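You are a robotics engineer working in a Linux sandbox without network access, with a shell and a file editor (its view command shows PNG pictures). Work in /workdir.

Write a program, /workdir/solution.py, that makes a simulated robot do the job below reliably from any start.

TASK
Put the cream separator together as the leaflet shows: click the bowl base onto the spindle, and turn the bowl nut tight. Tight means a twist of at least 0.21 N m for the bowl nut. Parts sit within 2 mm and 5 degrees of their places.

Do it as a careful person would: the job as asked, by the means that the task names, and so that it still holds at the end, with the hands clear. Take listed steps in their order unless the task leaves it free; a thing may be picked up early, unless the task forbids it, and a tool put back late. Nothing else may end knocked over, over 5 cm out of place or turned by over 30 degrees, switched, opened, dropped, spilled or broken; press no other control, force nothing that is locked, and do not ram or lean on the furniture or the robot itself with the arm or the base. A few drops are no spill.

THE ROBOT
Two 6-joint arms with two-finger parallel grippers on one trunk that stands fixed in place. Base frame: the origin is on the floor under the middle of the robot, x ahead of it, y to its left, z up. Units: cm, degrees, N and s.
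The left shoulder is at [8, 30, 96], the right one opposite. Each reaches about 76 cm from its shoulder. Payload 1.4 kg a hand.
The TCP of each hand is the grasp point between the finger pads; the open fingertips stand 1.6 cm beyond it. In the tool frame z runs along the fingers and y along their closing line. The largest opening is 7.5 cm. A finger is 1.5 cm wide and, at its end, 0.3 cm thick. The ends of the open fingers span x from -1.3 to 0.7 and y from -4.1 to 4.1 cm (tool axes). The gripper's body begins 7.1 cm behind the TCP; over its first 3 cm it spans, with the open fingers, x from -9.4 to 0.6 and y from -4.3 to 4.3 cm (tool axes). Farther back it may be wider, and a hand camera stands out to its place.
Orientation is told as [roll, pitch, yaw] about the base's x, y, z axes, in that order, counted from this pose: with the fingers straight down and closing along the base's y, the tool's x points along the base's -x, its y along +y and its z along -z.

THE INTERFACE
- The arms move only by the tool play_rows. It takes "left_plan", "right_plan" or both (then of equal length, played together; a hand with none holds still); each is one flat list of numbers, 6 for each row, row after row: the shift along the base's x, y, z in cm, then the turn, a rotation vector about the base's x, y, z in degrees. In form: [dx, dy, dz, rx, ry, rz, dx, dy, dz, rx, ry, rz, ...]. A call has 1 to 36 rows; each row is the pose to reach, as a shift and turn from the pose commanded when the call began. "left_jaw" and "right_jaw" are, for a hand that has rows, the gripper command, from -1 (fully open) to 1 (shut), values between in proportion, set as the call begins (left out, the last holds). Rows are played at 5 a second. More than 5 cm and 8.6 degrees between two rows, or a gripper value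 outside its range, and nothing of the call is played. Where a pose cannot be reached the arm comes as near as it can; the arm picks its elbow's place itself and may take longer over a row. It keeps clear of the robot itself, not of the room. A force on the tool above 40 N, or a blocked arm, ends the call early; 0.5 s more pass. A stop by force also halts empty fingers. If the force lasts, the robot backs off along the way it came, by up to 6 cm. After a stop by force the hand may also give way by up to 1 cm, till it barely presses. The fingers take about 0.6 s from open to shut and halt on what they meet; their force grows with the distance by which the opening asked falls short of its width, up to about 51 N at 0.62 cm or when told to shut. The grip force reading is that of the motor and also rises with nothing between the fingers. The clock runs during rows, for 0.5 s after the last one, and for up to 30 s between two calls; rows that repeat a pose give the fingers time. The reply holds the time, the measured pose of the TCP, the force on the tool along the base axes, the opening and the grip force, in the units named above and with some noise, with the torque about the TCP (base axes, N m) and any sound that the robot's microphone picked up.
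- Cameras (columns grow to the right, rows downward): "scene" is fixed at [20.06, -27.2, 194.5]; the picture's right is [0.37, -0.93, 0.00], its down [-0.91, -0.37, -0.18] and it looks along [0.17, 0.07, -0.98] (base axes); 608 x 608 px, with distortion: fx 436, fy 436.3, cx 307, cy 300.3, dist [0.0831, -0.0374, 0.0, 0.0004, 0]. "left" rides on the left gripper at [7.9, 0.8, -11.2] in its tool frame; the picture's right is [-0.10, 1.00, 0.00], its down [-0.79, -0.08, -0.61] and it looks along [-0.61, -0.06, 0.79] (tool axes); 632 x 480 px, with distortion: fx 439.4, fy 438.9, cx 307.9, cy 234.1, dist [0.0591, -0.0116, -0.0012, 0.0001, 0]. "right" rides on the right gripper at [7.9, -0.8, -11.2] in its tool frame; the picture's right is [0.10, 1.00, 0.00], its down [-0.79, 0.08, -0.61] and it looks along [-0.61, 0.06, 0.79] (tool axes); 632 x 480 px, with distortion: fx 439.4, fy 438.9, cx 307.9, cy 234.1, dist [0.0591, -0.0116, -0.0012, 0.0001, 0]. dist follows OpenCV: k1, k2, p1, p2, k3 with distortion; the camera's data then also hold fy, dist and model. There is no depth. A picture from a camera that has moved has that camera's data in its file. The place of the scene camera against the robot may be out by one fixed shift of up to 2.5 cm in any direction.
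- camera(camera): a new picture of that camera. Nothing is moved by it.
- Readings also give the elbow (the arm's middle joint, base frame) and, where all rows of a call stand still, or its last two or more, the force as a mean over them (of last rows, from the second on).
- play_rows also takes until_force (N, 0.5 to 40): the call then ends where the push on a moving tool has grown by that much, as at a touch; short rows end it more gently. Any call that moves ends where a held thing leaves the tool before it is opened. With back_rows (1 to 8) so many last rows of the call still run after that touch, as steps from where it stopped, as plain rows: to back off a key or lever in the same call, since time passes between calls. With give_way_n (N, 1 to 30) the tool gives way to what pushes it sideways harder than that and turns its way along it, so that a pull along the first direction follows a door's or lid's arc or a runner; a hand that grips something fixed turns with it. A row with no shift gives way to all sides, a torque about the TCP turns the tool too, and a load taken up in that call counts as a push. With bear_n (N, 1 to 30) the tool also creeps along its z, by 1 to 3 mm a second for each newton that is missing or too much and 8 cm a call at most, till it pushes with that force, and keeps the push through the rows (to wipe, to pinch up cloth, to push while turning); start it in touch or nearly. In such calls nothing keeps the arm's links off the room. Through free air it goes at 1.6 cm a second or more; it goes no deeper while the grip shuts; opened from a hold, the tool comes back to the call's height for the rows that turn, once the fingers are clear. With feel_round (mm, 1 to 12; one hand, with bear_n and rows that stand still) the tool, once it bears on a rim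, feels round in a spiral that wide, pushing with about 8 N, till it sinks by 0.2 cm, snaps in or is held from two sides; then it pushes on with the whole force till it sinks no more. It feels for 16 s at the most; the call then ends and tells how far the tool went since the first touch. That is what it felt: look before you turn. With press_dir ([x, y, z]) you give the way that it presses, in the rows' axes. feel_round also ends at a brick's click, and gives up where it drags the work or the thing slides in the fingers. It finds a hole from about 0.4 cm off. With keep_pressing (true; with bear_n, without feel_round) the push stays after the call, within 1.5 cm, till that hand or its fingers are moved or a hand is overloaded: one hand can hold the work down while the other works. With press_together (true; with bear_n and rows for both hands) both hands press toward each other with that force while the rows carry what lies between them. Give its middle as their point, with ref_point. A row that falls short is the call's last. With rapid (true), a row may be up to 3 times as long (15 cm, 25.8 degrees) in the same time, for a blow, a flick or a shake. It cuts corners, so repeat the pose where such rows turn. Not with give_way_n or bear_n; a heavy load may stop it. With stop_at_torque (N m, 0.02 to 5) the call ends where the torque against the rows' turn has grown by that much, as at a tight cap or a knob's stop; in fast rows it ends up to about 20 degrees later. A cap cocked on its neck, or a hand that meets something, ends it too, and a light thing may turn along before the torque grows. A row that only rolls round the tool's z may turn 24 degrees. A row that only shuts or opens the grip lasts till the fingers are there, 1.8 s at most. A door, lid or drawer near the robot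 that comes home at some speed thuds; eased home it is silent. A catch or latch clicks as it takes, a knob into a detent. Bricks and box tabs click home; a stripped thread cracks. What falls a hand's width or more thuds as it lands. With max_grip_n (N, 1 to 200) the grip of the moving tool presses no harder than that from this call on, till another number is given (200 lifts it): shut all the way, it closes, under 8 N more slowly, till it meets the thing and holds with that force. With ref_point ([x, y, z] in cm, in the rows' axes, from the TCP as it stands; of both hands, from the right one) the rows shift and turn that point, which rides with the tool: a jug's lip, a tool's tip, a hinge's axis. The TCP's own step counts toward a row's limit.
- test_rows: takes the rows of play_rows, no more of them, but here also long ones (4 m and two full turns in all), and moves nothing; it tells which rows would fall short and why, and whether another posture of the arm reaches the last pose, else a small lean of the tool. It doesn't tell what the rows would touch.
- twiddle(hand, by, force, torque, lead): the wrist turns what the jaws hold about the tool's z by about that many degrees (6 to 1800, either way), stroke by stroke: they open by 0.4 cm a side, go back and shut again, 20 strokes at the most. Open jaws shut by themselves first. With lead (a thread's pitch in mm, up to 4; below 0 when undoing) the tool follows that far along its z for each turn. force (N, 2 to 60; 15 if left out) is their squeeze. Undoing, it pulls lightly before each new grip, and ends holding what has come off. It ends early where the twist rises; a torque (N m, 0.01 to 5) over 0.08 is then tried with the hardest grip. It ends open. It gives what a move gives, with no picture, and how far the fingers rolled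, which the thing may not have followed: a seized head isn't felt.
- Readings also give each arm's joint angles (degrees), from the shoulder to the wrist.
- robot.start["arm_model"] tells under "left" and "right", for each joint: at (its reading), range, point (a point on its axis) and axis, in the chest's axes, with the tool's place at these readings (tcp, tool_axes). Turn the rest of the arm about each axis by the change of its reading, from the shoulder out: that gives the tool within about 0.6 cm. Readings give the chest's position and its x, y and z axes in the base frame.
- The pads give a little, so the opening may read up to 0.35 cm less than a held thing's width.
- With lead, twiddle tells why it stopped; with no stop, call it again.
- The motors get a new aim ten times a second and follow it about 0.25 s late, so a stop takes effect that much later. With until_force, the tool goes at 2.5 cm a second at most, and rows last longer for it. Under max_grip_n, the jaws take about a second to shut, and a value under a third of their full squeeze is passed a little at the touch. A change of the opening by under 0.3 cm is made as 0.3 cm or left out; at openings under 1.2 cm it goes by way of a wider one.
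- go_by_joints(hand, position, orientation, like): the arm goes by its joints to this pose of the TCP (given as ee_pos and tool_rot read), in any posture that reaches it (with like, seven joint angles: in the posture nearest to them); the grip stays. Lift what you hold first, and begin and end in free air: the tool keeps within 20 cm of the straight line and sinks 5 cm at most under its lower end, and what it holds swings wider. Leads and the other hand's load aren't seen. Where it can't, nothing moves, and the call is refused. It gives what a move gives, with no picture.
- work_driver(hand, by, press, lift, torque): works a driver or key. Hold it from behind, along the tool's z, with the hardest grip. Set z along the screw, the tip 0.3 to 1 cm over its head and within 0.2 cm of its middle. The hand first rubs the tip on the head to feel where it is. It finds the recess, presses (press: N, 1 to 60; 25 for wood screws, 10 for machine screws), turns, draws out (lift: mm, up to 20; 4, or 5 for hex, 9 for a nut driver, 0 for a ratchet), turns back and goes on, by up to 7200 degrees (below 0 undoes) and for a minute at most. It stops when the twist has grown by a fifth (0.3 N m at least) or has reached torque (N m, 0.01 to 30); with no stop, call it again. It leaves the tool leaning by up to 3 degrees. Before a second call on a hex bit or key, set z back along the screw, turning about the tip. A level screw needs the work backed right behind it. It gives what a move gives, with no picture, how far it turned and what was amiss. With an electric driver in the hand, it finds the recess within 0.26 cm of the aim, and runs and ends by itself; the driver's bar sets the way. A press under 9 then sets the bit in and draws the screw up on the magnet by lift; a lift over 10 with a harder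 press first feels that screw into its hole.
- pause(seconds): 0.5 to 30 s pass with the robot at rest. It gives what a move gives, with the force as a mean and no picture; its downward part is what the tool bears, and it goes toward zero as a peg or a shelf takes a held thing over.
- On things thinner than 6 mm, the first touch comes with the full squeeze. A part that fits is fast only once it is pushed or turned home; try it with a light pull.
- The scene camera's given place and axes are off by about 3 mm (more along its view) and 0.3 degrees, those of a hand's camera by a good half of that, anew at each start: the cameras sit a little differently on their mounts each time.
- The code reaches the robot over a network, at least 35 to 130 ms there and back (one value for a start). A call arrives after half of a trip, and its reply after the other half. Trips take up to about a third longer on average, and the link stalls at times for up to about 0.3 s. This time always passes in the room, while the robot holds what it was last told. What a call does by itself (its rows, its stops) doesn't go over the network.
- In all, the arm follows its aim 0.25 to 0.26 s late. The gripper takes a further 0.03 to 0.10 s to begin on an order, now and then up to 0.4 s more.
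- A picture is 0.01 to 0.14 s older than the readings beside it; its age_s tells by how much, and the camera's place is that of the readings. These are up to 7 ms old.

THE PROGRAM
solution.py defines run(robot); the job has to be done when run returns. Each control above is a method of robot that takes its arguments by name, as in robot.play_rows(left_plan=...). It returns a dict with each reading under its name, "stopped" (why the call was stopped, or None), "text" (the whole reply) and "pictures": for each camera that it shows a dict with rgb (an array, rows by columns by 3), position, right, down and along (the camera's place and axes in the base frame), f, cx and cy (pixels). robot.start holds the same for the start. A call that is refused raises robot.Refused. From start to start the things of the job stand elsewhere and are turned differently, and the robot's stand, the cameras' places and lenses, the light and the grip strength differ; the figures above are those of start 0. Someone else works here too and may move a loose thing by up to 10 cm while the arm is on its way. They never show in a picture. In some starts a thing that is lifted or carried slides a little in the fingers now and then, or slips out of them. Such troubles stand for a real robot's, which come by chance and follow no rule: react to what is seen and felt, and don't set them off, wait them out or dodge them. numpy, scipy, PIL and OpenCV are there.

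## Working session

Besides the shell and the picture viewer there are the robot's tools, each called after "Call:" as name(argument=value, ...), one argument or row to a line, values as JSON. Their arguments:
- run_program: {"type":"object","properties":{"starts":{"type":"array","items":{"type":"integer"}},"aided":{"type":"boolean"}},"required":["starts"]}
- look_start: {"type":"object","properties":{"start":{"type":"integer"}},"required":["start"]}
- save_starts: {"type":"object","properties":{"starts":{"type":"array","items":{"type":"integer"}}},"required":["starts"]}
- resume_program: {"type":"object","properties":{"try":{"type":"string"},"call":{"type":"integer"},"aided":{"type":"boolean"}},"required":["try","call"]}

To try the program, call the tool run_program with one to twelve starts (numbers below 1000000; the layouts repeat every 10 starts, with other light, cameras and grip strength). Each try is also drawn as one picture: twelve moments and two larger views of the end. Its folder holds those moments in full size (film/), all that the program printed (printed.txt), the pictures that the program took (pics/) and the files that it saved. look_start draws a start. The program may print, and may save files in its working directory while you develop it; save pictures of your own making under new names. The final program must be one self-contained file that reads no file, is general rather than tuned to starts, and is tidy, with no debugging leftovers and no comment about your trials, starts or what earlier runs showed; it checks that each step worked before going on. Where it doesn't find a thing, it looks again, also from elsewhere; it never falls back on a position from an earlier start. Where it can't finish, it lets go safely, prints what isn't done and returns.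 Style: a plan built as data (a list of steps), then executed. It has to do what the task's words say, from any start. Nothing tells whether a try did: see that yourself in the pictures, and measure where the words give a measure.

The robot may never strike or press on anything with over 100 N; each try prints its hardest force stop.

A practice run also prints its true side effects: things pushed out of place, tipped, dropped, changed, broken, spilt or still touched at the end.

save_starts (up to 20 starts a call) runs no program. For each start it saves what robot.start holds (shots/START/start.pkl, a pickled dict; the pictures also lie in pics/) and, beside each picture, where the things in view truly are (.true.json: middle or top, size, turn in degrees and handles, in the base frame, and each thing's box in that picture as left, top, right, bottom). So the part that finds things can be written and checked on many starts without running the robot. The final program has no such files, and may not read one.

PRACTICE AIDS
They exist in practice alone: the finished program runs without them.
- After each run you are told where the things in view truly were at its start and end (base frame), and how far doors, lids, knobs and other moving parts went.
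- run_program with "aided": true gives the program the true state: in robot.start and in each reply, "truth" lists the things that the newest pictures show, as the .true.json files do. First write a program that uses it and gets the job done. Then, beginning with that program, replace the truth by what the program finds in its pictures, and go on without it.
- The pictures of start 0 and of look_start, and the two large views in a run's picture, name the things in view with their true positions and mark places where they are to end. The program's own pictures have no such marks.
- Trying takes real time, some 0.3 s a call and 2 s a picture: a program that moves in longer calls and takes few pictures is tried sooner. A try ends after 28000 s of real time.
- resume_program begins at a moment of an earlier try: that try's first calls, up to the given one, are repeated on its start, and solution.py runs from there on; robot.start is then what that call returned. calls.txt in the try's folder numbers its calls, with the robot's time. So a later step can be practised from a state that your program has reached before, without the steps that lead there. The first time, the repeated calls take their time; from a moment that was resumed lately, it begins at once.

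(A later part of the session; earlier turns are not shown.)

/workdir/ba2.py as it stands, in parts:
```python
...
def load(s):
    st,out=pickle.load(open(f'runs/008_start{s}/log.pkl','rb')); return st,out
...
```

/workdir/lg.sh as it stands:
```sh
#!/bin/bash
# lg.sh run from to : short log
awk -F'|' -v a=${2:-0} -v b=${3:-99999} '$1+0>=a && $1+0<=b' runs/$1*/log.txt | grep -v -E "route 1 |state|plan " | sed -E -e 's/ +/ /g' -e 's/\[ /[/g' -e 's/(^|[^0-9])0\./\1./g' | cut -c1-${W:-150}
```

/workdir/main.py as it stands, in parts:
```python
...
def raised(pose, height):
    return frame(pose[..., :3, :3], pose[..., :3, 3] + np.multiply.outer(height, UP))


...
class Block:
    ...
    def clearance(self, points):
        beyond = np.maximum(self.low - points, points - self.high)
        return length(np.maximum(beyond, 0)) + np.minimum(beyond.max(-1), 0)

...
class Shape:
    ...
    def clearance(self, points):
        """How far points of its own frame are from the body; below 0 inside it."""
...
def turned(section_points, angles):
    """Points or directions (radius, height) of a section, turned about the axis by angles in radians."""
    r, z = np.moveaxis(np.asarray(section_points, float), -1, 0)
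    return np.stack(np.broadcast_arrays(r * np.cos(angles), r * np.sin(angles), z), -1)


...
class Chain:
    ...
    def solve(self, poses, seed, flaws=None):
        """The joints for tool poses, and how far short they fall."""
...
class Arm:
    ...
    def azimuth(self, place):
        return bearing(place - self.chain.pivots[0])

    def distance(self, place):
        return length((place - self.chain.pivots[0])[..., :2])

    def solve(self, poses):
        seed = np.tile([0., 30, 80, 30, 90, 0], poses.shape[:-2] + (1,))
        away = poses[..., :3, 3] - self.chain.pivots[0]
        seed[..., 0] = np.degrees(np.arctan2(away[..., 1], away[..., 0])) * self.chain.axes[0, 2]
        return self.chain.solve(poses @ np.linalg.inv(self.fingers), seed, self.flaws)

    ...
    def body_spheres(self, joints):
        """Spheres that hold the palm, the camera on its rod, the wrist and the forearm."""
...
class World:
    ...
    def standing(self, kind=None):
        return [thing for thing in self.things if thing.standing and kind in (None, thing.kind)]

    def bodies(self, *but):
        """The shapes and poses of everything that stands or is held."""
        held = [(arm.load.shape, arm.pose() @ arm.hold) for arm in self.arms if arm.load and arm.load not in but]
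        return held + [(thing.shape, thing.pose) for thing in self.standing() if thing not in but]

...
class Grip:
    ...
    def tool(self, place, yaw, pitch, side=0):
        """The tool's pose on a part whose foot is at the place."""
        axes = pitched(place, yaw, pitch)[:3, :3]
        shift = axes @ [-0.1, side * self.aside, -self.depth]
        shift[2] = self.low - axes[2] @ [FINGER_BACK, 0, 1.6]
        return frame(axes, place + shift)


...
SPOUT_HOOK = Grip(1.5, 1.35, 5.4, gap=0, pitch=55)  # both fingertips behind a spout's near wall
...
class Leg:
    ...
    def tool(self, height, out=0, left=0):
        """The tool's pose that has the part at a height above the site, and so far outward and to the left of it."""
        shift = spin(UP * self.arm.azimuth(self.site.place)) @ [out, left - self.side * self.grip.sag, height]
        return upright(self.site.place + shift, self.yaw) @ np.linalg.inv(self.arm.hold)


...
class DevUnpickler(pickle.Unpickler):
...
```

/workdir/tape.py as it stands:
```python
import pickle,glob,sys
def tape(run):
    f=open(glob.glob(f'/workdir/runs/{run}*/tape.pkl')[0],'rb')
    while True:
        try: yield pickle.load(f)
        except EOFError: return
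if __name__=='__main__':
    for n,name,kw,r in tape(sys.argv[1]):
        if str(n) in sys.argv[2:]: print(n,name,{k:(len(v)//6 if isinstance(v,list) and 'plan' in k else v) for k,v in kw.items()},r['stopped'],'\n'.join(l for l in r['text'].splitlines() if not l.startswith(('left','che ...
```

Call:
run_program(
  starts=[80,81,82,83,84,85,86,87,88,89],
  aided=true,
)

```text
start 80: the program ran to its end; ended at 1621 s after 717 calls; force stops 0; side effects: none; picture: runs/026_start80/film.png
truly, at the start (base frame, cm): bowl seal middle [31.9, -59.2, 76.2], turned -75.0 degrees; milk distributor middle [33.2, -32.4, 76.7], turned -112.0 degrees; cone disc middle [32.5, 1.7, 76.7], turned -95.0 degrees; cone disc middle [31.7, -6.5, 76.7], turned -95.0 degrees; cone disc middle [30.9, -14.6, 76.7], turned -95.0 degrees; cone disc middle [30.1, -22.8, 76.7], turned -95.0 degrees; cone disc middle [40.6, 0.9, 76.7], turned -95.0 degrees; cone disc middle [39.8, -7.2, 76.7], turned -95.0 degrees; cone disc middle [39.1, -15.4, 76.7], turned -95.0 degrees; top disc middle [38.3, -23.6, 77.6], turned -95.0 degrees; bowl hood middle [30.6, -68.6, 77.6], turned -89.0 degrees; bowl guard middle [44.2, -48.3, 76.7], turned -95.0 degrees; skim spout middle [54.8, -14.8, 75.2], turned 73.0 degrees; cream spout middle [68.1, -42.8, 75.2], turned -79.0 degrees; float chamber middle [47.7, -61.7, 76.2], turned -92.0 degrees; milk float middle [53.1, -74.6, 75.0], turned -54.0 degrees
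truly, at the end (base frame, cm): milk distributor middle [48.5, -33.0, 86.6], turned -102.0 degrees; cone disc middle [48.5, -33.0, 87.0], turned -144.0 degrees; cone disc middle [48.5, -32.9, 85.8], turned -133.0 degrees; cone disc middle [48.5, -32.9, 85.4], turned -129.0 degrees; cone disc middle [48.5, -32.9, 85.0], turned -154.0 degrees; cone disc middle [48.5, -32.9, 87.4], turned -144.0 degrees; cone disc middle [48.5, -33.0, 86.6], turned -113.0 degrees; cone disc middle [48.5, -33.0, 86.2], turned -112.0 degrees; top disc middle [48.5, -33.0, 88.7], turned -107.0 degrees; bowl guard middle [48.5, -33.0, 84.5], turned -76.0 degrees; skim spout middle [47.2, -30.6, 88.0], turned 120.0 degrees; cream spout middle [47.6, -34.7, 90.0], turned -119.0 degrees; float chamber middle [48.7, -32.9, 93.0], turned -53.0 degrees; milk tank middle [48.7, -32.8, 97.9], turned -129.0 degrees; tank stopper middle [48.6, -32.8, 99.4], turned -85.0 degrees; bowl base middle [48.5, -33.0, 87.1], turned -42.0 degrees
Trying again, as a pose was out of reach.
Trying again, as a pose was out of reach.
Trying again, as the bowl guard is not where it was.
Trying again, as stopped in row 8 (right hand): the held thing left the tool; the commanded pose is now the measured one.
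all done
real 2987 cpu 194 calls 717 pics 175

start 81: the program ran to its end; ended at 1785 s after 740 calls; force stops 0; side effects: none; picture: runs/026_start81/film.png
truly, at the start (base frame, cm): bowl seal middle [42.1, -37.8, 76.2], turned -77.0 degrees; milk distributor middle [40.1, -20.8, 76.7], turned -85.0 degrees; cone disc middle [43.0, 26.0, 76.7], turned -90.0 degrees; cone disc middle [43.0, 17.8, 76.7], turned -90.0 degrees; cone disc middle [43.1, 9.6, 76.7], turned -90.0 degrees; cone disc middle [43.2, 1.4, 76.7], turned -90.0 degrees; cone disc middle [51.2, 26.1, 76.7], turned -90.0 degrees; cone disc middle [51.2, 17.9, 76.7], turned -90.0 degrees; cone disc middle [51.3, 9.7, 76.7], turned -90.0 degrees; top disc middle [51.4, 1.5, 77.6], turned -90.0 degrees; bowl hood middle [40.1, -48.2, 77.6], turned -91.0 degrees; bowl guard middle [54.6, -28.4, 76.7], turned -85.0 degrees; skim spout middle [66.7, 3.8, 75.2], turned 60.0 degrees; cream spout middle [74.5, -29.0, 75.2], turned -62.0 degrees; float chamber middle [54.6, -41.7, 76.2], turned -90.0 degrees; milk float middle [60.0, -54.9, 75.0], turned -101.0 degrees
truly, at the end (base frame, cm): bowl guard middle [58.5, -13.0, 84.5], turned -74.0 degrees; skim spout middle [57.2, -10.6, 88.0], turned 119.0 degrees; cream spout middle [57.4, -14.7, 90.0], turned -120.0 degrees; float chamber middle [58.4, -12.9, 93.0], turned -60.0 degrees; milk tank middle [58.4, -12.9, 97.9], turned -171.0 degrees; tank stopper middle [58.4, -12.9, 99.4], turned -45.0 degrees; seal rest middle [42.1, -37.8, 75.0], turned -77.0 degrees
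truly, parts that move: separator crank turns from 0 (shut) to 360 (open) degrees: 0 at the start, 0 to 0 on the way, 0 at the end
Trying again, as the milk float is not where it was.
Trying again, as stopped in row 4 (left hand): the held thing left the tool; the commanded pose is now the measured one.
all done
real 3405 cpu 256 calls 740 pics 186

start 82: the program ran to its end; ended at 2006 s after 829 calls; force stops 0; side effects: none; picture: runs/026_start82/film.png
truly, at the start (base frame, cm): bowl seal middle [43.5, -38.0, 76.2], turned -90.0 degrees; milk distributor middle [48.2, -12.0, 76.7], turned -88.0 degrees; cone disc middle [42.5, 23.4, 76.7], turned -89.0 degrees; cone disc middle [42.7, 15.2, 76.7], turned -89.0 degrees; cone disc middle [42.9, 7.0, 76.7], turned -89.0 degrees; cone disc middle [43.1, -1.2, 76.7], turned -89.0 degrees; cone disc middle [50.7, 23.6, 76.7], turned -89.0 degrees; cone disc middle [50.9, 15.4, 76.7], turned -89.0 degrees; cone disc middle [51.1, 7.2, 76.7], turned -89.0 degrees; top disc middle [51.3, -1.0, 77.6], turned -89.0 degrees; bowl hood middle [43.2, -48.2, 77.6], turned -121.0 degrees; bowl guard middle [54.4, -28.1, 76.7], turned -98.0 degrees; skim spout middle [67.4, 6.5, 75.2], turned 73.0 degrees; cream spout middle [70.6, -29.3, 75.2], turned -73.0 degrees; float chamber middle [57.5, -41.5, 76.2], turned -90.0 degrees; milk float middle [54.0, -57.5, 75.0], turned -101.0 degrees
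truly, at the end (base frame, cm): bowl guard middle [58.5, -13.0, 84.5], turned -87.0 degrees; skim spout middle [57.1, -10.6, 88.0], turned 120.0 degrees; cream spout middle [57.5, -14.8, 90.0], turned -119.0 degrees; float chamber middle [58.6, -12.9, 93.0], turned -60.0 degrees; milk tank middle [58.7, -12.9, 97.9], turned -141.0 degrees; tank stopper middle [58.5, -12.9, 99.4], turned -61.0 degrees; seal rest middle [43.5, -38.0, 75.0], turned -90.0 degrees
Trying again, as the bowl base is not to be seen in the hand.
Trying again, as stopped in row 16 (right hand): the held thing left the tool; the commanded pose is now the measured one.
all done
real 3547 cpu 259 calls 829 pics 203

start 83: the program ran to its end; ended at 2451 s after 960 calls; force stops 0; side effects: none; picture: runs/026_start83/film.png
truly, at the start (base frame, cm): bowl seal middle [41.2, -36.4, 76.2], turned -77.0 degrees; milk distributor middle [46.1, -11.9, 76.7], turned -81.0 degrees; cone disc middle [40.9, 28.4, 76.7], turned -90.0 degrees; cone disc middle [40.9, 20.2, 76.7], turned -90.0 degrees; cone disc middle [41.0, 12.0, 76.7], turned -90.0 degrees; cone disc middle [41.0, 3.8, 76.7], turned -90.0 degrees; cone disc middle [49.1, 28.5, 76.7], turned -90.0 degrees; cone disc middle [49.1, 20.3, 76.7], turned -90.0 degrees; cone disc middle [49.2, 12.1, 76.7], turned -90.0 degrees; top disc middle [49.2, 3.9, 77.6], turned -90.0 degrees; bowl hood middle [40.8, -47.1, 77.6], turned -99.0 degrees; bowl guard middle [54.1, -27.2, 76.7], turned -87.0 degrees; skim spout middle [65.3, 5.7, 75.2], turned 74.0 degrees; cream spout middle [76.4, -29.5, 75.2], turned -112.0 degrees; float chamber middle [57.5, -42.1, 76.2], turned -83.0 degrees; milk float middle [47.4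, -55.4, 75.0], turned -90.0 degrees
truly, at the end (base frame, cm): bowl guard middle [58.5, -13.0, 84.5], turned -73.0 degrees; skim spout middle [57.4, -10.5, 88.0], turned 116.0 degrees; cream spout middle [57.4, -14.7, 90.0], turned -121.0 degrees; float chamber middle [58.5, -13.0, 93.0], turned -55.0 degrees; milk tank middle [58.4, -13.0, 97.9], turned -138.0 degrees; tank stopper middle [58.5, -13.0, 99.4], turned -38.0 degrees; drying board middle [44.9, 15.9, 75.7], turned -90.0 degrees; cream separator leaflet middle [88.6, 24.4, 87.3], turned -100.0 degrees; seal rest middle [41.2, -36.4, 75.0], turned -77.0 degrees
truly, parts that move: separator crank turns from 0 (shut) to 360 (open) degrees: 0 at the start, 0 to 0 on the way, 0 at the end
Trying again, as there is no free way for the arm.
Trying again, as the tank stopper is not to be seen where it was put.
Trying again, as the tank stopper is not to be seen standing on the table.
Trying again, as the tank stopper is not to be seen standing on the table.
Trying again, as the tank stopper is not to be seen standing on the table.
Trying again, as the tank stopper is not to be seen standing on the table.
                          ~~~~~~~^^^^^^^^^
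  File "solution.py", line 2113, in fit
    raise Trouble(trouble) from trouble
<run_path>.Trouble: the tank stopper is not to be seen standing on the table

real 3966 cpu 362 calls 960 pics 263

start 84: the program ran to its end; ended at 1914 s after 799 calls; force stops 0; side effects: none; picture: runs/026_start84/film.png
truly, at the start (base frame, cm): bowl seal middle [42.9, -39.1, 76.2], turned -99.0 degrees; milk distributor middle [40.1, -19.0, 76.7], turned -84.0 degrees; cone disc middle [42.2, 23.8, 76.7], turned -89.0 degrees; cone disc middle [42.3, 15.6, 76.7], turned -89.0 degrees; cone disc middle [42.4, 7.4, 76.7], turned -89.0 degrees; cone disc middle [42.5, -0.8, 76.7], turned -89.0 degrees; cone disc middle [50.4, 23.9, 76.7], turned -89.0 degrees; cone disc middle [50.5, 15.7, 76.7], turned -89.0 degrees; cone disc middle [50.6, 7.5, 76.7], turned -89.0 degrees; top disc middle [50.7, -0.7, 77.6], turned -89.0 degrees; bowl hood middle [40.7, -49.3, 77.6], turned -90.0 degrees; bowl guard middle [54.0, -27.3, 76.7], turned -94.0 degrees; skim spout middle [65.0, 5.7, 75.2], turned 74.0 degrees; cream spout middle [73.3, -33.9, 75.2], turned -89.0 degrees; float chamber middle [54.0, -41.8, 76.2], turned -92.0 degrees; milk float middle [55.8, -52.3, 75.0], turned -105.0 degrees
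truly, at the end (base frame, cm): bowl guard middle [58.5, -13.1, 84.5], turned -84.0 degrees; skim spout middle [57.2, -10.8, 88.0], turned 122.0 degrees; cream spout middle [57.5, -14.9, 90.0], turned -119.0 degrees; float chamber middle [58.4, -13.1, 93.0], turned -62.0 degrees; milk tank middle [58.5, -13.1, 97.9], turned -163.0 degrees; tank stopper middle [58.4, -13.1, 99.4], turned -77.0 degrees; seal rest middle [42.9, -39.1, 75.0], turned -99.0 degrees
all done
real 3384 cpu 226 calls 799 pics 190

start 85: the program ran to its end; ended at 1762 s after 728 calls; force stops 0; side effects: none; picture: runs/026_start85/film.png
truly, at the start (base frame, cm): bowl seal middle [42.3, -37.2, 76.2], turned -93.0 degrees; milk distributor middle [43.1, -19.2, 76.7], turned -88.0 degrees; cone disc middle [40.8, 22.4, 76.7], turned -92.0 degrees; cone disc middle [40.6, 14.2, 76.7], turned -92.0 degrees; cone disc middle [40.4, 6.0, 76.7], turned -92.0 degrees; cone disc middle [40.2, -2.2, 76.7], turned -92.0 degrees; cone disc middle [49.0, 22.2, 76.7], turned -92.0 degrees; cone disc middle [48.8, 14.0, 76.7], turned -92.0 degrees; cone disc middle [48.6, 5.8, 76.7], turned -92.0 degrees; top disc middle [48.4, -2.4, 77.6], turned -92.0 degrees; bowl hood middle [44.0, -48.4, 77.6], turned -99.0 degrees; bowl guard middle [54.9, -26.8, 76.7], turned -112.0 degrees; skim spout middle [63.4, 6.8, 75.2], turned 77.0 degrees; cream spout middle [77.2, -23.6, 75.2], turned -67.0 degrees; float chamber middle [57.0, -42.5, 76.2], turned -94.0 degrees; milk float middle [62.4, -57.4, 75.0], turned -57.0 degrees
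truly, at the end (base frame, cm): bowl guard middle [58.5, -13.0, 84.5], turned -103.0 degrees; skim spout middle [57.3, -10.6, 88.0], turned 118.0 degrees; cream spout middle [57.6, -14.8, 90.0], turned -121.0 degrees; float chamber middle [58.7, -13.0, 93.0], turned -66.0 degrees; milk tank middle [58.8, -13.0, 97.9], turned -146.0 degrees; tank stopper middle [58.8, -13.0, 99.4], turned -47.0 degrees; seal rest middle [42.3, -37.2, 75.0], turned -93.0 degrees
all done
real 3164 cpu 221 calls 728 pics 175

start 86: the program ran to its end; ended at 1608 s after 651 calls; force stops 0; side effects: none; picture: runs/026_start86/film.png
truly, at the start (base frame, cm): bowl seal middle [43.8, -38.2, 76.2], turned -95.0 degrees; milk distributor middle [39.9, -19.4, 76.7], turned -84.0 degrees; cone disc middle [43.7, 26.1, 76.7], turned -96.0 degrees; cone disc middle [42.9, 17.9, 76.7], turned -96.0 degrees; cone disc middle [42.1, 9.8, 76.7], turned -96.0 degrees; cone disc middle [41.3, 1.6, 76.7], turned -96.0 degrees; cone disc middle [51.9, 25.2, 76.7], turned -96.0 degrees; cone disc middle [51.0, 17.1, 76.7], turned -96.0 degrees; cone disc middle [50.2, 8.9, 76.7], turned -96.0 degrees; top disc middle [49.4, 0.8, 77.6], turned -96.0 degrees; bowl hood middle [42.3, -48.4, 77.6], turned -112.0 degrees; bowl guard middle [56.0, -28.0, 76.7], turned -94.0 degrees; skim spout middle [64.9, 4.5, 75.2], turned 70.0 degrees; cream spout middle [76.1, -25.2, 75.2], turned -109.0 degrees; float chamber middle [57.7, -43.0, 76.2], turned -90.0 degrees; milk float middle [55.0, -54.6, 75.0], turned -114.0 degrees
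truly, at the end (base frame, cm): bowl seal middle [58.5, -13.0, 83.2], turned -27.0 degrees; bowl hood middle [58.5, -13.1, 87.0], turned -61.0 degrees; bowl guard middle [67.8, -25.9, 79.0], turned -169.0 degrees; skim spout middle [64.9, 4.5, 75.2], turned 70.0 degrees; cream spout middle [76.5, -25.1, 75.2], turned -109.0 degrees; float chamber middle [57.7, -43.0, 76.2], turned -90.0 degrees; milk float middle [55.0, -54.6, 75.0], turned -114.0 degrees; milk tank middle [67.5, 22.5, 77.3], turned -90.0 degrees; tank stopper middle [70.5, -48.6, 78.7], turned -100.0 degrees; bowl base middle [58.5, -13.0, 87.1], turned -79.0 degrees; bowl nut middle [58.5, -13.0, 91.3], turned -55.0 degrees; drying board middle [46.2, 13.1, 75.7], turned -96.0 degrees; cream separator leaflet middle [89.4, 9.0, 87.3], turned -96.0 degrees; seal rest middle [43.8, -38.2, 75.0], turned -95.0 degrees
truly, parts that move: separator crank turns from 0 (shut) to 360 (open) degrees: 0 at the start, 0 to 0 on the way, 0 at the end
Trying again, as stopped in row 11 (right hand): the held thing left the tool; the commanded pose is now the measured one.
Trying again, as the bowl guard is not to be seen standing on the table.
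Trying again, as the bowl guard is not to be seen standing on the table.
Trying again, as the bowl guard is not to be seen standing on the table.
Trying again, as the bowl guard is not to be seen standing on the table.
                            ~~~~~~~^^^^^^^^^
  File "solution.py", line 2113, in fit
    raise Trouble(trouble) from trouble
<run_path>.Trouble: the bowl guard is not to be seen standing on the table

real 3005 cpu 214 calls 651 pics 187

start 87: the program ran to its end; ended at 2528 s after 1011 calls; force stops 0; side effects: none; picture: runs/026_start87/film.png
truly, at the start (base frame, cm): bowl seal middle [44.6, -38.9, 76.2], turned -80.0 degrees; milk distributor middle [48.7, -18.2, 76.7], turned -85.0 degrees; cone disc middle [42.4, 31.0, 76.7], turned -89.0 degrees; cone disc middle [42.6, 22.8, 76.7], turned -89.0 degrees; cone disc middle [42.7, 14.6, 76.7], turned -89.0 degrees; cone disc middle [42.9, 6.4, 76.7], turned -89.0 degrees; cone disc middle [50.6, 31.1, 76.7], turned -89.0 degrees; cone disc middle [50.8, 22.9, 76.7], turned -89.0 degrees; cone disc middle [50.9, 14.7, 76.7], turned -89.0 degrees; top disc middle [51.1, 6.6, 77.6], turned -89.0 degrees; bowl hood middle [45.0, -49.4, 77.6], turned -84.0 degrees; bowl guard middle [56.1, -29.3, 76.7], turned -91.0 degrees; skim spout middle [67.2, 3.1, 75.2], turned 40.0 degrees; cream spout middle [73.5, -30.5, 75.2], turned -73.0 degrees; float chamber middle [57.5, -43.0, 76.2], turned -91.0 degrees; milk float middle [55.8, -53.4, 75.0], turned -88.0 degrees
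truly, at the end (base frame, cm): bowl guard middle [58.5, -13.1, 84.5], turned -81.0 degrees; skim spout middle [57.2, -10.7, 88.0], turned 120.0 degrees; cream spout middle [57.5, -14.7, 90.0], turned -120.0 degrees; float chamber middle [58.5, -12.9, 93.0], turned -61.0 degrees; milk tank middle [58.5, -12.9, 97.9], turned -56.0 degrees; tank stopper middle [58.4, -12.9, 99.4], turned -25.0 degrees; seal rest middle [44.6, -38.9, 75.0], turned -80.0 degrees
truly, parts that move: separator crank turns from 0 (shut) to 360 (open) degrees: 0 at the start, 0 to 0 on the way, 0 at the end
Trying again, as stopped in row 10 (right hand): the held thing left the tool; the commanded pose is now the measured one.
Trying again, as stopped in row 19 (right hand): the held thing left the tool; the commanded pose is now the measured one.
Trying again, as stopped in row 11 (left hand): the held thing left the tool; the commanded pose is now the measured one.
Trying again, as the milk tank is not to be seen standing on the table.
Trying again, as the milk tank is not to be seen standing on the table.
all done
real 3963 cpu 338 calls 1011 pics 250

start 88: the program ran to its end; ended at 1687 s after 703 calls; force stops 0; side effects: none; picture: runs/026_start88/film.png
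truly, at the start (base frame, cm): bowl seal middle [44.1, -37.6, 76.2], turned -79.0 degrees; milk distributor middle [46.7, -17.5, 76.7], turned -94.0 degrees; cone disc middle [44.0, 28.4, 76.7], turned -91.0 degrees; cone disc middle [43.9, 20.2, 76.7], turned -91.0 degrees; cone disc middle [43.7, 12.0, 76.7], turned -91.0 degrees; cone disc middle [43.5, 3.8, 76.7], turned -91.0 degrees; cone disc middle [52.2, 28.2, 76.7], turned -91.0 degrees; cone disc middle [52.1, 20.0, 76.7], turned -91.0 degrees; cone disc middle [51.9, 11.8, 76.7], turned -91.0 degrees; top disc middle [51.7, 3.6, 77.6], turned -91.0 degrees; bowl hood middle [41.0, -49.1, 77.6], turned -95.0 degrees; bowl guard middle [55.2, -27.5, 76.7], turned -93.0 degrees; skim spout middle [64.9, 4.5, 75.2], turned 70.0 degrees; cream spout middle [73.8, -26.9, 75.2], turned -79.0 degrees; float chamber middle [59.7, -42.7, 76.2], turned -92.0 degrees; milk float middle [52.1, -57.1, 75.0], turned -112.0 degrees
truly, at the end (base frame, cm): bowl guard middle [58.4, -13.0, 84.5], turned -85.0 degrees; skim spout middle [57.3, -10.6, 88.0], turned 118.0 degrees; cream spout middle [57.6, -14.8, 90.0], turned -120.0 degrees; float chamber middle [58.6, -12.9, 93.0], turned -62.0 degrees; milk tank middle [58.7, -12.9, 97.9], turned -136.0 degrees; tank stopper middle [58.7, -12.8, 99.4], turned -59.0 degrees
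Trying again, as the milk distributor is not where it was.
all done
real 3305 cpu 223 calls 703 pics 174

start 89: the program ran to its end; ended at 1501 s after 626 calls; force stops 0; side effects: none; picture: runs/026_start89/film.png
truly, at the start (base frame, cm): bowl seal middle [41.1, -37.4, 76.2], turned -93.0 degrees; milk distributor middle [45.8, -6.9, 76.7], turned -84.0 degrees; cone disc middle [42.3, 31.1, 76.7], turned -88.0 degrees; cone disc middle [42.6, 22.9, 76.7], turned -88.0 degrees; cone disc middle [43.0, 14.7, 76.7], turned -88.0 degrees; cone disc middle [43.3, 6.5, 76.7], turned -88.0 degrees; cone disc middle [50.5, 31.5, 76.7], turned -88.0 degrees; cone disc middle [50.8, 23.3, 76.7], turned -88.0 degrees; cone disc middle [51.2, 15.1, 76.7], turned -88.0 degrees; top disc middle [51.5, 6.9, 77.6], turned -88.0 degrees; bowl hood middle [40.8, -47.0, 77.6], turned -90.0 degrees; bowl guard middle [55.7, -28.9, 76.7], turned -93.0 degrees; skim spout middle [67.1, 2.9, 75.2], turned 41.0 degrees; cream spout middle [79.1, -26.3, 75.2], turned -117.0 degrees; float chamber middle [62.9, -42.1, 76.2], turned -86.0 degrees; milk float middle [64.4, -55.9, 75.0], turned -54.0 degrees
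truly, at the end (base frame, cm): bowl seal middle [58.5, -13.0, 83.2], turned -24.0 degrees; milk distributor middle [58.5, -13.0, 86.6], turned -100.0 degrees; cone disc middle [58.5, -13.0, 87.0], turned -140.0 degrees; cone disc middle [58.5, -12.9, 86.2], turned -131.0 degrees; cone disc middle [58.5, -13.0, 85.4], turned -121.0 degrees; cone disc middle [58.5, -13.0, 85.0], turned -116.0 degrees; cone disc middle [58.5, -13.0, 87.4], turned -140.0 degrees; cone disc middle [58.4, -12.9, 86.6], turned -133.0 degrees; cone disc middle [58.4, -12.9, 85.7], turned -91.0 degrees; top disc middle [58.5, -13.0, 88.7], turned -110.0 degrees; bowl hood middle [58.5, -13.0, 87.1], turned -44.0 degrees; bowl guard middle [58.4, -13.0, 84.5], turned -79.0 degrees; skim spout middle [56.9, -10.7, 88.0], turned 124.0 degrees; cream spout middle [79.1, -26.3, 75.2], turned -117.0 degrees; float chamber middle [62.9, -42.1, 76.2], turned -86.0 degrees; milk float middle [64.4, -55.9, 75.0], turned -54.0 degrees
Trying again, as the skim spout does not sit in its place.
Trying again, as no hand gets at the cream spout.
Trying again, as no hand gets at the cream spout.
Trying again, as no hand gets at the cream spout.
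Trying again, as no hand gets at the cream spout.
Trying again, as no hand gets at the cream spout.
.fit(PLAN[i])
                                     ~~~~~~~^^^^^^^^^
  File "solution.py", line 2113, in fit
    raise Trouble(trouble) from trouble
<run_path>.Trouble: no hand gets at the cream spout

real 2882 cpu 219 calls 626 pics 159
```

```bash
cd /workdir; for r in 80 81 82 86 87; do echo == $r; W=170 ./lg.sh 026_start$r | grep -E "LEG|shut|TROUBLE|STOPPED|HEARD|load" | grep -B5 -A2 "STOPPED.*held thing" | cut -c1-150; done
```

```text
== 80
515|p125 load .94 moved [-. -.01 -.01 .02 -.03 -.02] tilt .13 opening .38
517|p126 load .95 moved [. -. -. . .02 -.01] tilt .15 opening .38
520|p127 LEG skim spout right 40 1 swing -52.51 13.32 to [48.81 -32.61 86.83] elbow 63.67 109.02
533|p129 shut [-.07 -.16 -.17] .32 21.5
535|p130 load .78 moved [-.01 .01 -.01 .35 .01 -.09] tilt 1.27 opening .32
536|p130 STOPPED stopped in row 8 (right hand): the held thing left the tool; the commanded pose is now the measured one
536|p130 HEARD ['heard: thud']
536|p130 TROUBLE stopped in row 8 (right hand): the held thing left the tool; the commanded pose is now the measured one 
== 81
625|p156 load .57 moved [.01 -. .01 . .14 . ] tilt .45 opening 1.27
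627|p157 load .59 moved [.01 . -.02 -.02 -.01 .02] tilt .46 opening 1.27
634|p160 LEG milk tank left 40 1 swing 16.22 12.35 to [41.5 -16. 74. ] elbow 47.53 75.08
644|p162 shut [.11 -.02 -.2 ] .42 54.3
646|p163 load .66 moved [. -.13 -.22 1.52 .74 -.99] tilt 3.65 opening .42
647|p163 STOPPED stopped in row 4 (left hand): the held thing left the tool; the commanded pose is now the measured one
647|p163 TROUBLE stopped in row 4 (left hand): the held thing left the tool; the commanded pose is now the measured one 
657|p168 LEG milk tank left 35 -1 swing -15.97 -7.65 to [41.5 -16. 74. ] elbow 47.76 64.06
== 82
340|p98 load .79 moved [-.03 -.02 .01 .49 -.47 .21] tilt .54 opening 4.86
342|p99 load .9 moved [. .02 .02 -.49 .05 -.31] tilt .2 opening 4.86
345|p100 LEG top disc right 40 0 swing -2.87 2.31 to [59. -12.34 87.28] elbow 93.31 69.74
355|p102 shut [-.04 -.18 -.13] 3.03 47.8
357|p103 load .85 moved [-.02 -. -.05 -.08 -.09 .07] tilt .47 opening 3.03
358|p103 STOPPED stopped in row 16 (right hand): the held thing left the tool; the commanded pose is now the measured one
358|p103 HEARD ['heard: thud']
358|p103 TROUBLE stopped in row 16 (right hand): the held thing left the tool; the commanded pose is now the measured one 
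== 86
397|p117 load .97 moved [-.03 -. .01 -. .01 -. ] tilt .33 opening 3.09
399|p118 load .94 moved [.1 -. -.12 .13 .83 -.11] tilt .54 opening 3.09
497|p125 LEG bowl guard right 40 1 swing 7.66 2.8 to [58.95 -12.88 81.83] elbow 105.06 61.91
504|p126 shut [.06 -.09 -.07] .29 52.3
506|p127 load .71 moved [1.96 .16 -.83 -.98 23.77 1.15] tilt 25.27 opening .15
507|p127 STOPPED stopped in row 11 (right hand): the held thing left the tool; the commanded pose is now the measured one
507|p127 HEARD ['heard: thud']
507|p127 TROUBLE stopped in row 11 (right hand): the held thing left the tool; the commanded pose is now the measured one 
== 87
73|p23 load .8 moved [-.01 .01 .02 -.07 -.66 .05] tilt .63 opening .38
75|p24 load .73 moved [-. -. -.07 .2 .55 -.15] tilt .45 opening .38
77|p25 load .71 moved [.01 -. -.03 .13 .13 -.1 ] tilt .29 opening .38
132|p36 LEG milk distributor right 40 0 swing 4.78 1.89 to [58.19 -13.22 83.92] elbow 120.92 65.37
139|p37 shut [-.06 -.03 -.03] 2.26 52.4
140|p37 STOPPED stopped in row 10 (right hand): the held thing left the tool; the commanded pose is now the measured one
140|p37 TROUBLE stopped in row 10 (right hand): the held thing left the tool; the commanded pose is now the measured one 
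143|p39 LEG milk distributor right 35 0 swing 4.27 1.85 to [58.2 -13.23 83.92] elbow 117.92 53.47
--
372|p101 load .77 moved [.01 .01 .01 -.22 .39 .07] tilt .23 opening 4.93
374|p102 load .85 moved [.03 .01 . -.32 .64 -.02] tilt .72 opening 4.93
376|p102 LEG cone disc right 40 0 swing -4.29 1.95 to [58.28 -13.25 86.86] elbow 101.09 73.77
385|p103 shut [.09 -.19 .06] 4.84 15.5
387|p104 load .71 moved [-.05 -. .02 -.23 -.34 .04] tilt .67 opening 4.84
388|p104 STOPPED stopped in row 19 (right hand): the held thing left the tool; the commanded pose is now the measured one
388|p104 HEARD ['heard: thud']
388|p104 TROUBLE stopped in row 19 (right hand): the held thing left the tool; the commanded pose is now the measured one 
--
804|p187 load .56 moved [-.03 -.01 .03 -.01 -.4 .01] tilt .56 opening 1.28
809|p188 load .68 moved [.02 . -.03 .01 .19 -.01] tilt .53 opening 1.28
819|p192 LEG milk tank left 30 -1 swing -15.45 -2.18 to [42.24 -10. 74. ] elbow 51.75 73.0
838|p194 shut [.21 .02 .19] .41 56.0
840|p195 load .56 moved [-.27 -.01 .04 .77 .78 .74] tilt 3.64 opening .41
841|p195 STOPPED stopped in row 11 (left hand): the held thing left the tool; the commanded pose is now the measured one
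841|p195 TROUBLE stopped in row 11 (left hand): the held thing left the tool; the commanded pose is now the measured one 
869|p207 TROUBLE the milk tank is not to be seen standing on the table 
```

```bash
cd /workdir; cat > slips.py <<'E'
import sys,glob,numpy as np
from tape import tape
for d in sorted(sum([glob.glob(f'runs/{a}*/tape.pkl') for a in sys.argv[1:]],[])):
    run=d.split('/')[1]; prev=None; hist=[]; pend=None; shut=None
    for n,name,kw,r in tape(run):
        h='left' if 'left_plan' in kw else 'right'
        if kw.get(h+'_jaw')==1: shut=(r['time_s'],r[h+'_ee_pos'])
        if 'left the tool' in (r.get('stopped') or ''):
            print(run,n,'t since shut %.1f'%(r['time_s']-shut[0]),'from',shut[1],'at',r[h+'_ee_pos'],'thud' in r['text'],r[h+'_gripper_width'])
            pend=n
        if pend and r.get('truth') and n<pend+14:
            odd=[(t['name'],t['centre'],t['tilt']) for t in r['truth'] if t.get('tilt',0)>6 and 'leaflet' not in t['name']]
            if odd: print('    ',n,odd)
E
python3 slips.py 02
```

```text
023_start52 573 t since shut 3.7 from [58.55, -13.07, 92.65] at [59.87, -12.23, 93.96] False 0.0
023_start55 504 t since shut 5.9 from [58.31, -13.6, 92.94] at [59.02, -13.33, 93.86] False 0.0
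023_start55 509 t since shut 3.1 from [58.36, -13.32, 92.97] at [59.25, -12.65, 93.59] False 1.71
023_start55 544 t since shut 3.6 from [58.31, -13.5, 92.92] at [59.36, -12.5, 93.77] False 0.0
023_start55 559 t since shut 3.5 from [58.33, -13.46, 92.89] at [59.37, -12.5, 93.77] False 0.0
023_start55 574 t since shut 4.1 from [58.28, -13.56, 93.0] at [59.55, -12.55, 94.11] False 0.0
023_start55 584 t since shut 4.2 from [58.14, -13.63, 92.64] at [55.57, -12.72, 92.09] False 0.0
023_start55 614 t since shut 3.8 from [58.29, -13.54, 92.84] at [59.09, -12.81, 93.73] False 0.0
023_start55 624 t since shut 3.8 from [58.32, -13.51, 92.93] at [59.15, -12.88, 94.05] False 0.0
023_start57 524 t since shut 5.4 from [58.31, -13.56, 92.58] at [55.99, -11.32, 91.98] False 0.0
023_start59 509 t since shut 3.8 from [58.66, -13.25, 93.06] at [59.21, -12.63, 93.87] False 1.2
024_start67 154 t since shut 6.1 from [69.51, -24.4, 76.6] at [52.65, -26.48, 88.39] False 0.0
025_start72 496 t since shut 4.4 from [58.57, -13.25, 92.41] at [55.53, -12.01, 92.19] False 0.0
025_start74 455 t since shut 4.7 from [58.4, -13.31, 92.46] at [55.95, -11.13, 92.45] False 0.0
025_start77 509 t since shut 4.1 from [58.36, -13.71, 92.67] at [59.2, -13.17, 93.93] False 0.0
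025_start77 514 t since shut 2.4 from [58.23, -13.71, 92.29] at [57.9, -13.32, 92.49] False 3.06
025_start77 518 t since shut 4.0 from [58.37, -13.59, 92.73] at [59.0, -12.77, 93.92] False 0.0
026_start80 536 t since shut 6.0 from [56.82, -13.03, 76.52] at [57.08, -13.84, 96.68] True 0.0
026_start81 647 t since shut 4.6 from [67.74, 30.46, 78.67] at [67.3, 30.34, 88.11] False 0.0
026_start82 358 t since shut 8.0 from [50.69, -0.71, 79.34] at [49.19, -16.69, 97.96] True 0.0
026_start86 507 t since shut 7.5 from [55.0, -23.36, 79.24] at [48.34, -15.65, 98.09] True 0.0
     507 [('bowl guard', [62.1, -27.2, 79.5], 93)]
     508 [('bowl guard', [67.8, -25.9, 79.0], 90)]
     509 [('bowl guard', [67.8, -25.9, 79.0], 90)]
     510 [('bowl guard', [67.8, -25.9, 79.0], 90)]
     511 [('bowl guard', [67.8, -25.9, 79.0], 90)]
     512 [('bowl guard', [67.8, -25.9, 79.0], 90)]
     513 [('bowl guard', [67.8, -25.9, 79.0], 90)]
     514 [('bowl guard', [67.8, -25.9, 79.0], 90)]
     515 [('bowl guard', [67.8, -25.9, 79.0], 90)]
     516 [('bowl guard', [67.8, -25.9, 79.0], 90)]
     517 [('bowl guard', [67.8, -25.9, 79.0], 90)]
     518 [('bowl guard', [67.8, -25.9, 79.0], 90)]
     519 [('bowl guard', [67.8, -25.9, 79.0], 90)]
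     520 [('bowl guard', [67.8, -25.9, 79.0], 90)]
026_start87 140 t since shut 2.7 from [48.63, -18.15, 78.24] at [48.46, -18.14, 82.28] False 0.0
026_start87 388 t since shut 8.3 from [42.49, 6.49, 77.26] at [52.25, -16.13, 97.59] True 3.1
026_start87 841 t since shut 8.1 from [63.0, 19.04, 79.82] at [49.38, 21.93, 88.04] False 0.0
     841 [('milk tank', [55.9, 22.6, 78.2], 28)]
     842 [('milk tank', [56.3, 24.3, 78.0], 20)]
     843 [('milk tank', [56.3, 24.3, 78.0], 20)]
     844 [('milk tank', [56.6, 24.7, 77.6], 8)]
     845 [('milk tank', [56.6, 24.7, 77.6], 8)]
     846 [('milk tank', [56.6, 24.7, 77.6], 8)]
     847 [('milk tank', [56.6, 24.7, 77.6], 8)]
     848 [('milk tank', [56.6, 24.7, 77.6], 8)]
     849 [('milk tank', [56.6, 24.7, 77.6], 8)]
     850 [('milk tank', [56.6, 24.7, 77.6], 8)]
     851 [('milk tank', [56.6, 24.7, 77.6], 8)]
     852 [('milk tank', [56.6, 24.7, 77.6], 8)]
     853 [('milk tank', [56.6, 24.7, 77.6], 8)]
     854 [('milk tank', [56.6, 24.7, 77.6], 8)]
```

```bash
cd /workdir; a=$(grep "LEG skim" runs/026_start89/log.txt | head -1 | cut -d'|' -f1); W=230 ./lg.sh 026_start89 $a | grep -v -E "settle|trim|load|look" | head -60; grep -E "plan cream" runs/026_start89/log.txt | head -3; for r in 80 81 82 83 84 85 87 88; do grep -E "plan cream|DRAW|LEG cream" runs/026_start$r/log.txt | cut -c1-160; done
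```

```text
549|p139 left [.01 -.01 -.01] .94 [.02 -.01 -.01 -.18 .13 . ]
549|p139 TRUTH guard est [.03 -.01 84.52] true [58.5 -13. 84.5] t0
549|p139 LEG skim spout right 45 1 swing 2.85 23.95 to [42.84 -12. 74. ] elbow 43.51 139.59
550|p139 route 3 .1
554|p140 aim 0 .23
557|p141 aim 1 .07
560|p141 shut [.04 -.01 -.19] .29 57.9
562|p141 again .51 .74
562|p142 route 4 -.61
567|p142 again .48 .39
567|p143 aim 0 .17
567|p143 TRUTH skim est [-15.34 1.44 77.69] true [43.02 -11.68 77.6 ] t0 yaw 57.1/57.0 | guard est [.01 -.02 84.53] true [58.5 -13. 84.5] t0
569|p144 lowered [-.12 .18 .09] .39 [.9, .0, -.3]
569|p144 TRUTH skim est [-15.39 1.43 75.3 ] true [43.06 -11.7 75.3 ] t0 yaw 57.0/58.0 | guard est [.01 -.01 84.53] true [58.5 -13. 84.5] t0
571|p144 LEG skim spout right 40 -1 swing -45.98 25.34 to [58.04 -13.35 86.83] elbow 130.78 50.82
572|p144 route 2 .0
576|p145 aim 0 .22
579|p146 aim 1 .09
582|p146 shut [.01 -.02 -.12] .29 58.0
584|p146 again .5 .62
588|p148 aim 0 .28
590|p149 aim 1 .06
590|p149 TRUTH skim est [-. -. 93.8] true [58.46 -12.95 93.7 ] t1 yaw 119.9/120.0 | guard est [-.02 -.02 84.54] true [58.5 -13. 84.5] t0
592|p150 brink [.08 -.01 -.07]
592|p150 TRUTH skim est [.05 . 89.15] true [58.56 -12.95 89.1 ] t0 yaw 119.9/120.0 | guard est [-.03 -.03 84.54] true [58.5 -13. 84.5] t0
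595|p150 again .46 .64
595|p150 nudged cream spout [.02 -.09 -. . . . ] .26 .78
595|p151 lowered [-.09 -.07 .18] .45 [.7, .2, -.2]
595|p151 TRUTH skim est [-.1 -.1 88.22] true [58.36 -13.05 88.1 ] t0 yaw 119.8/120.0 | guard est [-.03 -.03 84.54] true [58.5 -13. 84.5] t0
597|p151 route 8 .0
599|p152 left [-.03 -. -.03] .64 [-.03 . -.04 -.08 .01 -3.37]
599|p152 TRUTH skim est [-.05 -.01 88. ] true [58.36 -13.05 88. ] t0 yaw 116.6/120.0 | guard est [-.03 -.03 84.53] true [58.5 -13. 84.5] t0
599|p152 TROUBLE the skim spout does not sit in its place 
599|p152 LEG skim spout right 40 -1 swing -8.09 -4.72 to [58.03 -13.36 86.83] elbow 80.2 73.32
600|p152 route 3 -2.56
604|p153 aim 0 .1
607|p153 shut [.04 -.08 -.09] .29 58.3
613|p155 aim 0 .1
618|p156 aim 1 .03
618|p156 TRUTH skim est [. . 93.94] true [58.42 -13.05 93.9 ] t0 yaw 120.2/124.0 | guard est [-.03 -.02 84.53] true [58.4 -13. 84.5] t0
620|p157 brink [.04 -.02 .04]
620|p157 TRUTH skim est [.01 -.01 89.26] true [58.52 -12.95 89.2 ] t1 yaw 120.3/124.0 | guard est [-.03 -.02 84.53] true [58.4 -13. 84.5] t0
622|p158 lowered [-.02 .03 -.02] .35 [.2, .4, -.6]
622|p158 TRUTH skim est [-.04 .03 88.03] true [58.42 -12.95 88. ] t0 yaw 120.4/124.0 | guard est [-.03 -.02 84.53] true [58.4 -13. 84.5] t0
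624|p158 route 2 .0
626|p159 left [-.01 .03 -.01] .61 [-.01 .03 -.02 -.14 . 2.04]
626|p159 TRUTH skim est [-.03 .03 88.03] true [58.42 -12.95 88. ] t0 yaw 122.0/124.0 | guard est [-.03 -.01 84.52] true [58.4 -13. 84.5] t0
626|p159 TROUBLE no hand gets at the cream spout 
626|p159 TROUBLE no hand gets at the cream spout 
626|p159 TROUBLE no hand gets at the cream spout 
626|p159 TROUBLE no hand gets at the cream spout 
626|p159 TROUBLE no hand gets at the cream spout 
626|p159 TROUBLE no hand gets at the cream spout 
626|p159 Traceback (most recent call last):
626|p159   plan cream spout [ 79.62 -24.88  73.99] 0 104 direct None []
626|p159   plan cream spout [ 79.62 -24.88  73.99] 0 134 direct None []
626|p159   plan cream spout [ 79.62 -24.88  73.99] 0 104 direct None []
566|p141   plan cream spout [ 68.07 -40.35  73.99] 20 158 direct 4.0 [np.float64(4.0)]
566|p141 LEG cream spout right 40 -1 swing -1.56 -46.66 to [ 48.81 -32.62  88.83] elbow 49.71 105.89
547|p134   plan cream spout [ 73.32 -27.89  74.  ] 20 105 direct 6.4 [np.float64(6.4), np.float64(16.4), np.float64(11.3), np.float64(9.2), np.float64(10.0), np
547|p134 LEG cream spout right 45 1 swing 35.66 -37.9 to [ 58.33 -13.55  88.83] elbow 46.93 46.25
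648|p162   plan cream spout [ 70.6  -26.72  73.99] 34 96 direct 5.1 [np.float64(5.1), np.float64(13.7), np.float64(10.3), np.float64(9.1), np.float64(9.3), np.f
648|p162 LEG cream spout right 45 1 swing 34.16 -27.87 to [ 59.   -12.33  88.83] elbow 65.35 57.65
611|p146   plan cream spout [ 77.23 -27.77  73.99] 0 96 direct None []
611|p146   plan cream spout [ 77.23 -27.77  73.99] 0 126 direct None []
611|p146 DRAW [ 77.23 -27.77  73.99] [-7.96 -0.81  0.  ] right 50
625|p150   plan cream spout [ 70.07 -28.62  74.  ] 21 96 direct 2.6 [np.float64(2.6)]
625|p150 LEG cream spout right 40 1 swing 26.13 -0.46 to [ 58.47 -13.15  88.83] elbow 47.67 65.08
616|p146   plan cream spout [ 73.39 -31.4   73.99] 19 102 direct 3.5 [np.float64(3.5)]
616|p146 LEG cream spout right 45 1 swing 29.57 -17.5 to [ 58.62 -12.61  88.83] elbow 47.61 69.07
523|p126   plan cream spout [ 76.64 -21.83  74.01] 0 100 direct None []
523|p126   plan cream spout [ 76.64 -21.83  74.01] 0 130 direct None []
523|p126 DRAW [ 76.64 -21.83  74.01] [-7.83 -1.64  0.  ] right 50
539|p130   plan cream spout [ 69.35 -23.26  74.01] 14 98 direct None [np.float64(9.0), np.float64(9.2), np.float64(12.4), np.float64(10.7), np.float64(10.5), np
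539|p130 LEG cream spout right 40 -1 swing -4.15 -40.57 to [ 43.28 -16.    74.  ] elbow 53.29 136.82
556|p134   plan cream spout [ 43.28 -16.    74.  ] 207 98 direct 2.5 [np.float64(2.5)]
556|p134 LEG cream spout right 40 -1 swing 9.36 -19.53 to [ 58.72 -13.1   88.83] elbow 131.02 75.39
734|p171   plan cream spout [ 72.8  -28.86  73.99] 20 96 direct 4.6 [np.float64(4.6), np.float64(16.0), np.float64(10.5), np.float64(8.6), np.float64(8.9), np.f
734|p171 LEG cream spout right 45 1 swing 35.21 -27.92 to [ 58.3  -13.24  88.83] elbow 45.77 56.86
549|p136   plan cream spout [ 73.02 -24.73  73.99] 6 98 direct 5.8 [np.float64(5.8), np.float64(16.2), np.float64(12.5), np.float64(11.6), np.float64(12.9), np.
549|p136 LEG cream spout right 50 1 swing 34.74 -19.19 to [ 58.04 -12.92  88.83] elbow 44.9 72.79
```

```bash
cd /workdir; ls runs/026_start89/state | tail -3; cat > t_hook.py <<'E'
import main,glob
from main import *
main.log=lambda *a:None
job=DevUnpickler(open(sorted(glob.glob('runs/026_start89/state/*.pkl'))[-1],'rb')).load()['job']
w=job.world; part=w.standing('cream spout')[0]; arm=w.arms[0]
print(part.place,part.yaw,arm.distance(part.place),arm.chain.limits, arm.chain.pivots)
arm.chain.limits[2,0]=0
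for pitch in (40,45,50,55,60,65):
    for extra in (0,1,2,3):
        az=arm.azimuth(part.place); pl=part.place+turned((extra,0),math.radians(az))
        t=SPOUT_HOOK.tool(pl,az,pitch); J,s=arm.solve(raised(t,np.array([0,2.5,5])))
        print(pitch,extra,t[:3,3],J[:,2],s,clearance(arm.body_spheres(J),w.bodies())[0].round(2))
E
python3 t_hook.py
```

```text
0521.pkl
0549.pkl
0626.pkl
[ 79.62 -24.88  73.99] -117.17373228167764 73.77771400565203 [[-148.  173.]
 [ -88.  118.]
 [  22.  175.]
 [ -88.   88.]
 [   2.  178.]
 [-118.  118.]] [[  6.02 -30.    91.9 ]
 [  7.72 -31.05  95.99]
 [  9.48 -32.14 122.31]
 [ 30.9  -45.4  123.66]
 [ 34.31 -47.52 116.3 ]
 [ 30.97 -45.48 112.73]
 [ 26.62 -45.61  99.62]]
40 0 [ 76.23 -25.11  77.01] [33.69 11.01  8.15] [4.09 4.77 5.06] 3.57
40 1 [ 77.23 -25.04  77.01] [12.75 10.08  7.35] [5.07 5.72 5.96] 3.34
40 2 [ 78.23 -24.97  77.01] [11.8   9.24  6.62] [6.27 6.65 6.86] 3.41
40 3 [ 79.23 -24.9   77.01] [10.93  8.47  5.96] [7.32 7.58 7.77] 3.42
45 0 [ 75.88 -25.14  76.96] [25.   25.   11.61] [2.42 2.52 3.  ] 2.79
45 1 [ 76.88 -25.07  76.96] [25.    0.   10.53] [3.36 3.38 3.94] 2.73
45 2 [ 77.88 -25.    76.96] [25.   12.41  9.56] [4.31 4.4  4.86] 2.68
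45 3 [ 78.87 -24.93  76.96] [25.   11.41  8.69] [5.26 5.48 5.77] 2.62
50 0 [ 75.56 -25.16  76.9 ] [11.29  9.88 21.67] [0.14 0.2  0.39] 1.6
50 1 [ 76.55 -25.09  76.9 ] [25.   25.   25.21] [1.46 1.5  1.65] 1.63
50 2 [ 77.55 -25.02  76.9 ] [25.   25.    4.73] [2.41 2.45 2.74] 1.6
50 3 [ 78.55 -24.95  76.9 ] [25.   25.   12.01] [3.37 3.4  3.77] 1.57
55 0 [ 75.26 -25.18  76.83] [42.74 42.9  41.95] [0. 0. 0.] 0.38
55 1 [ 76.26 -25.11  76.83] [31.95 32.21 30.72] [0. 0. 0.] 0.38
55 2 [ 77.26 -25.04  76.83] [ 5.89  6.99 23.49] [0.33 0.32 0.4 ] 0.31
55 3 [ 78.26 -24.97  76.83] [25. 25. 25.] [1.62 1.6  1.69] 0.4
60 0 [ 75.   -25.2   76.74] [54.65 55.3  55.15] [0. 0. 0.] -0.91
60 1 [ 76.   -25.13  76.74] [47.77 48.54 48.36] [0. 0. 0.] -0.91
60 2 [ 77.   -25.06  76.74] [39.18 40.17 39.93] [0. 0. 0.] -0.91
60 3 [ 78.   -24.99  76.74] [25.63 27.56 27.12] [0. 0. 0.] -0.91
65 0 [ 74.78 -25.21  76.65] [62.56 63.64 64.  ] [0. 0. 0.] -2.2
65 1 [ 75.78 -25.14  76.65] [56.93 58.1  58.5 ] [0. 0. 0.] -2.2
65 2 [ 76.77 -25.07  76.65] [50.48 51.82 52.27] [0. 0. 0.] -2.2
65 3 [ 77.77 -25.    76.65] [42.7  44.33 44.88] [0. 0. 0.] -2.2
```

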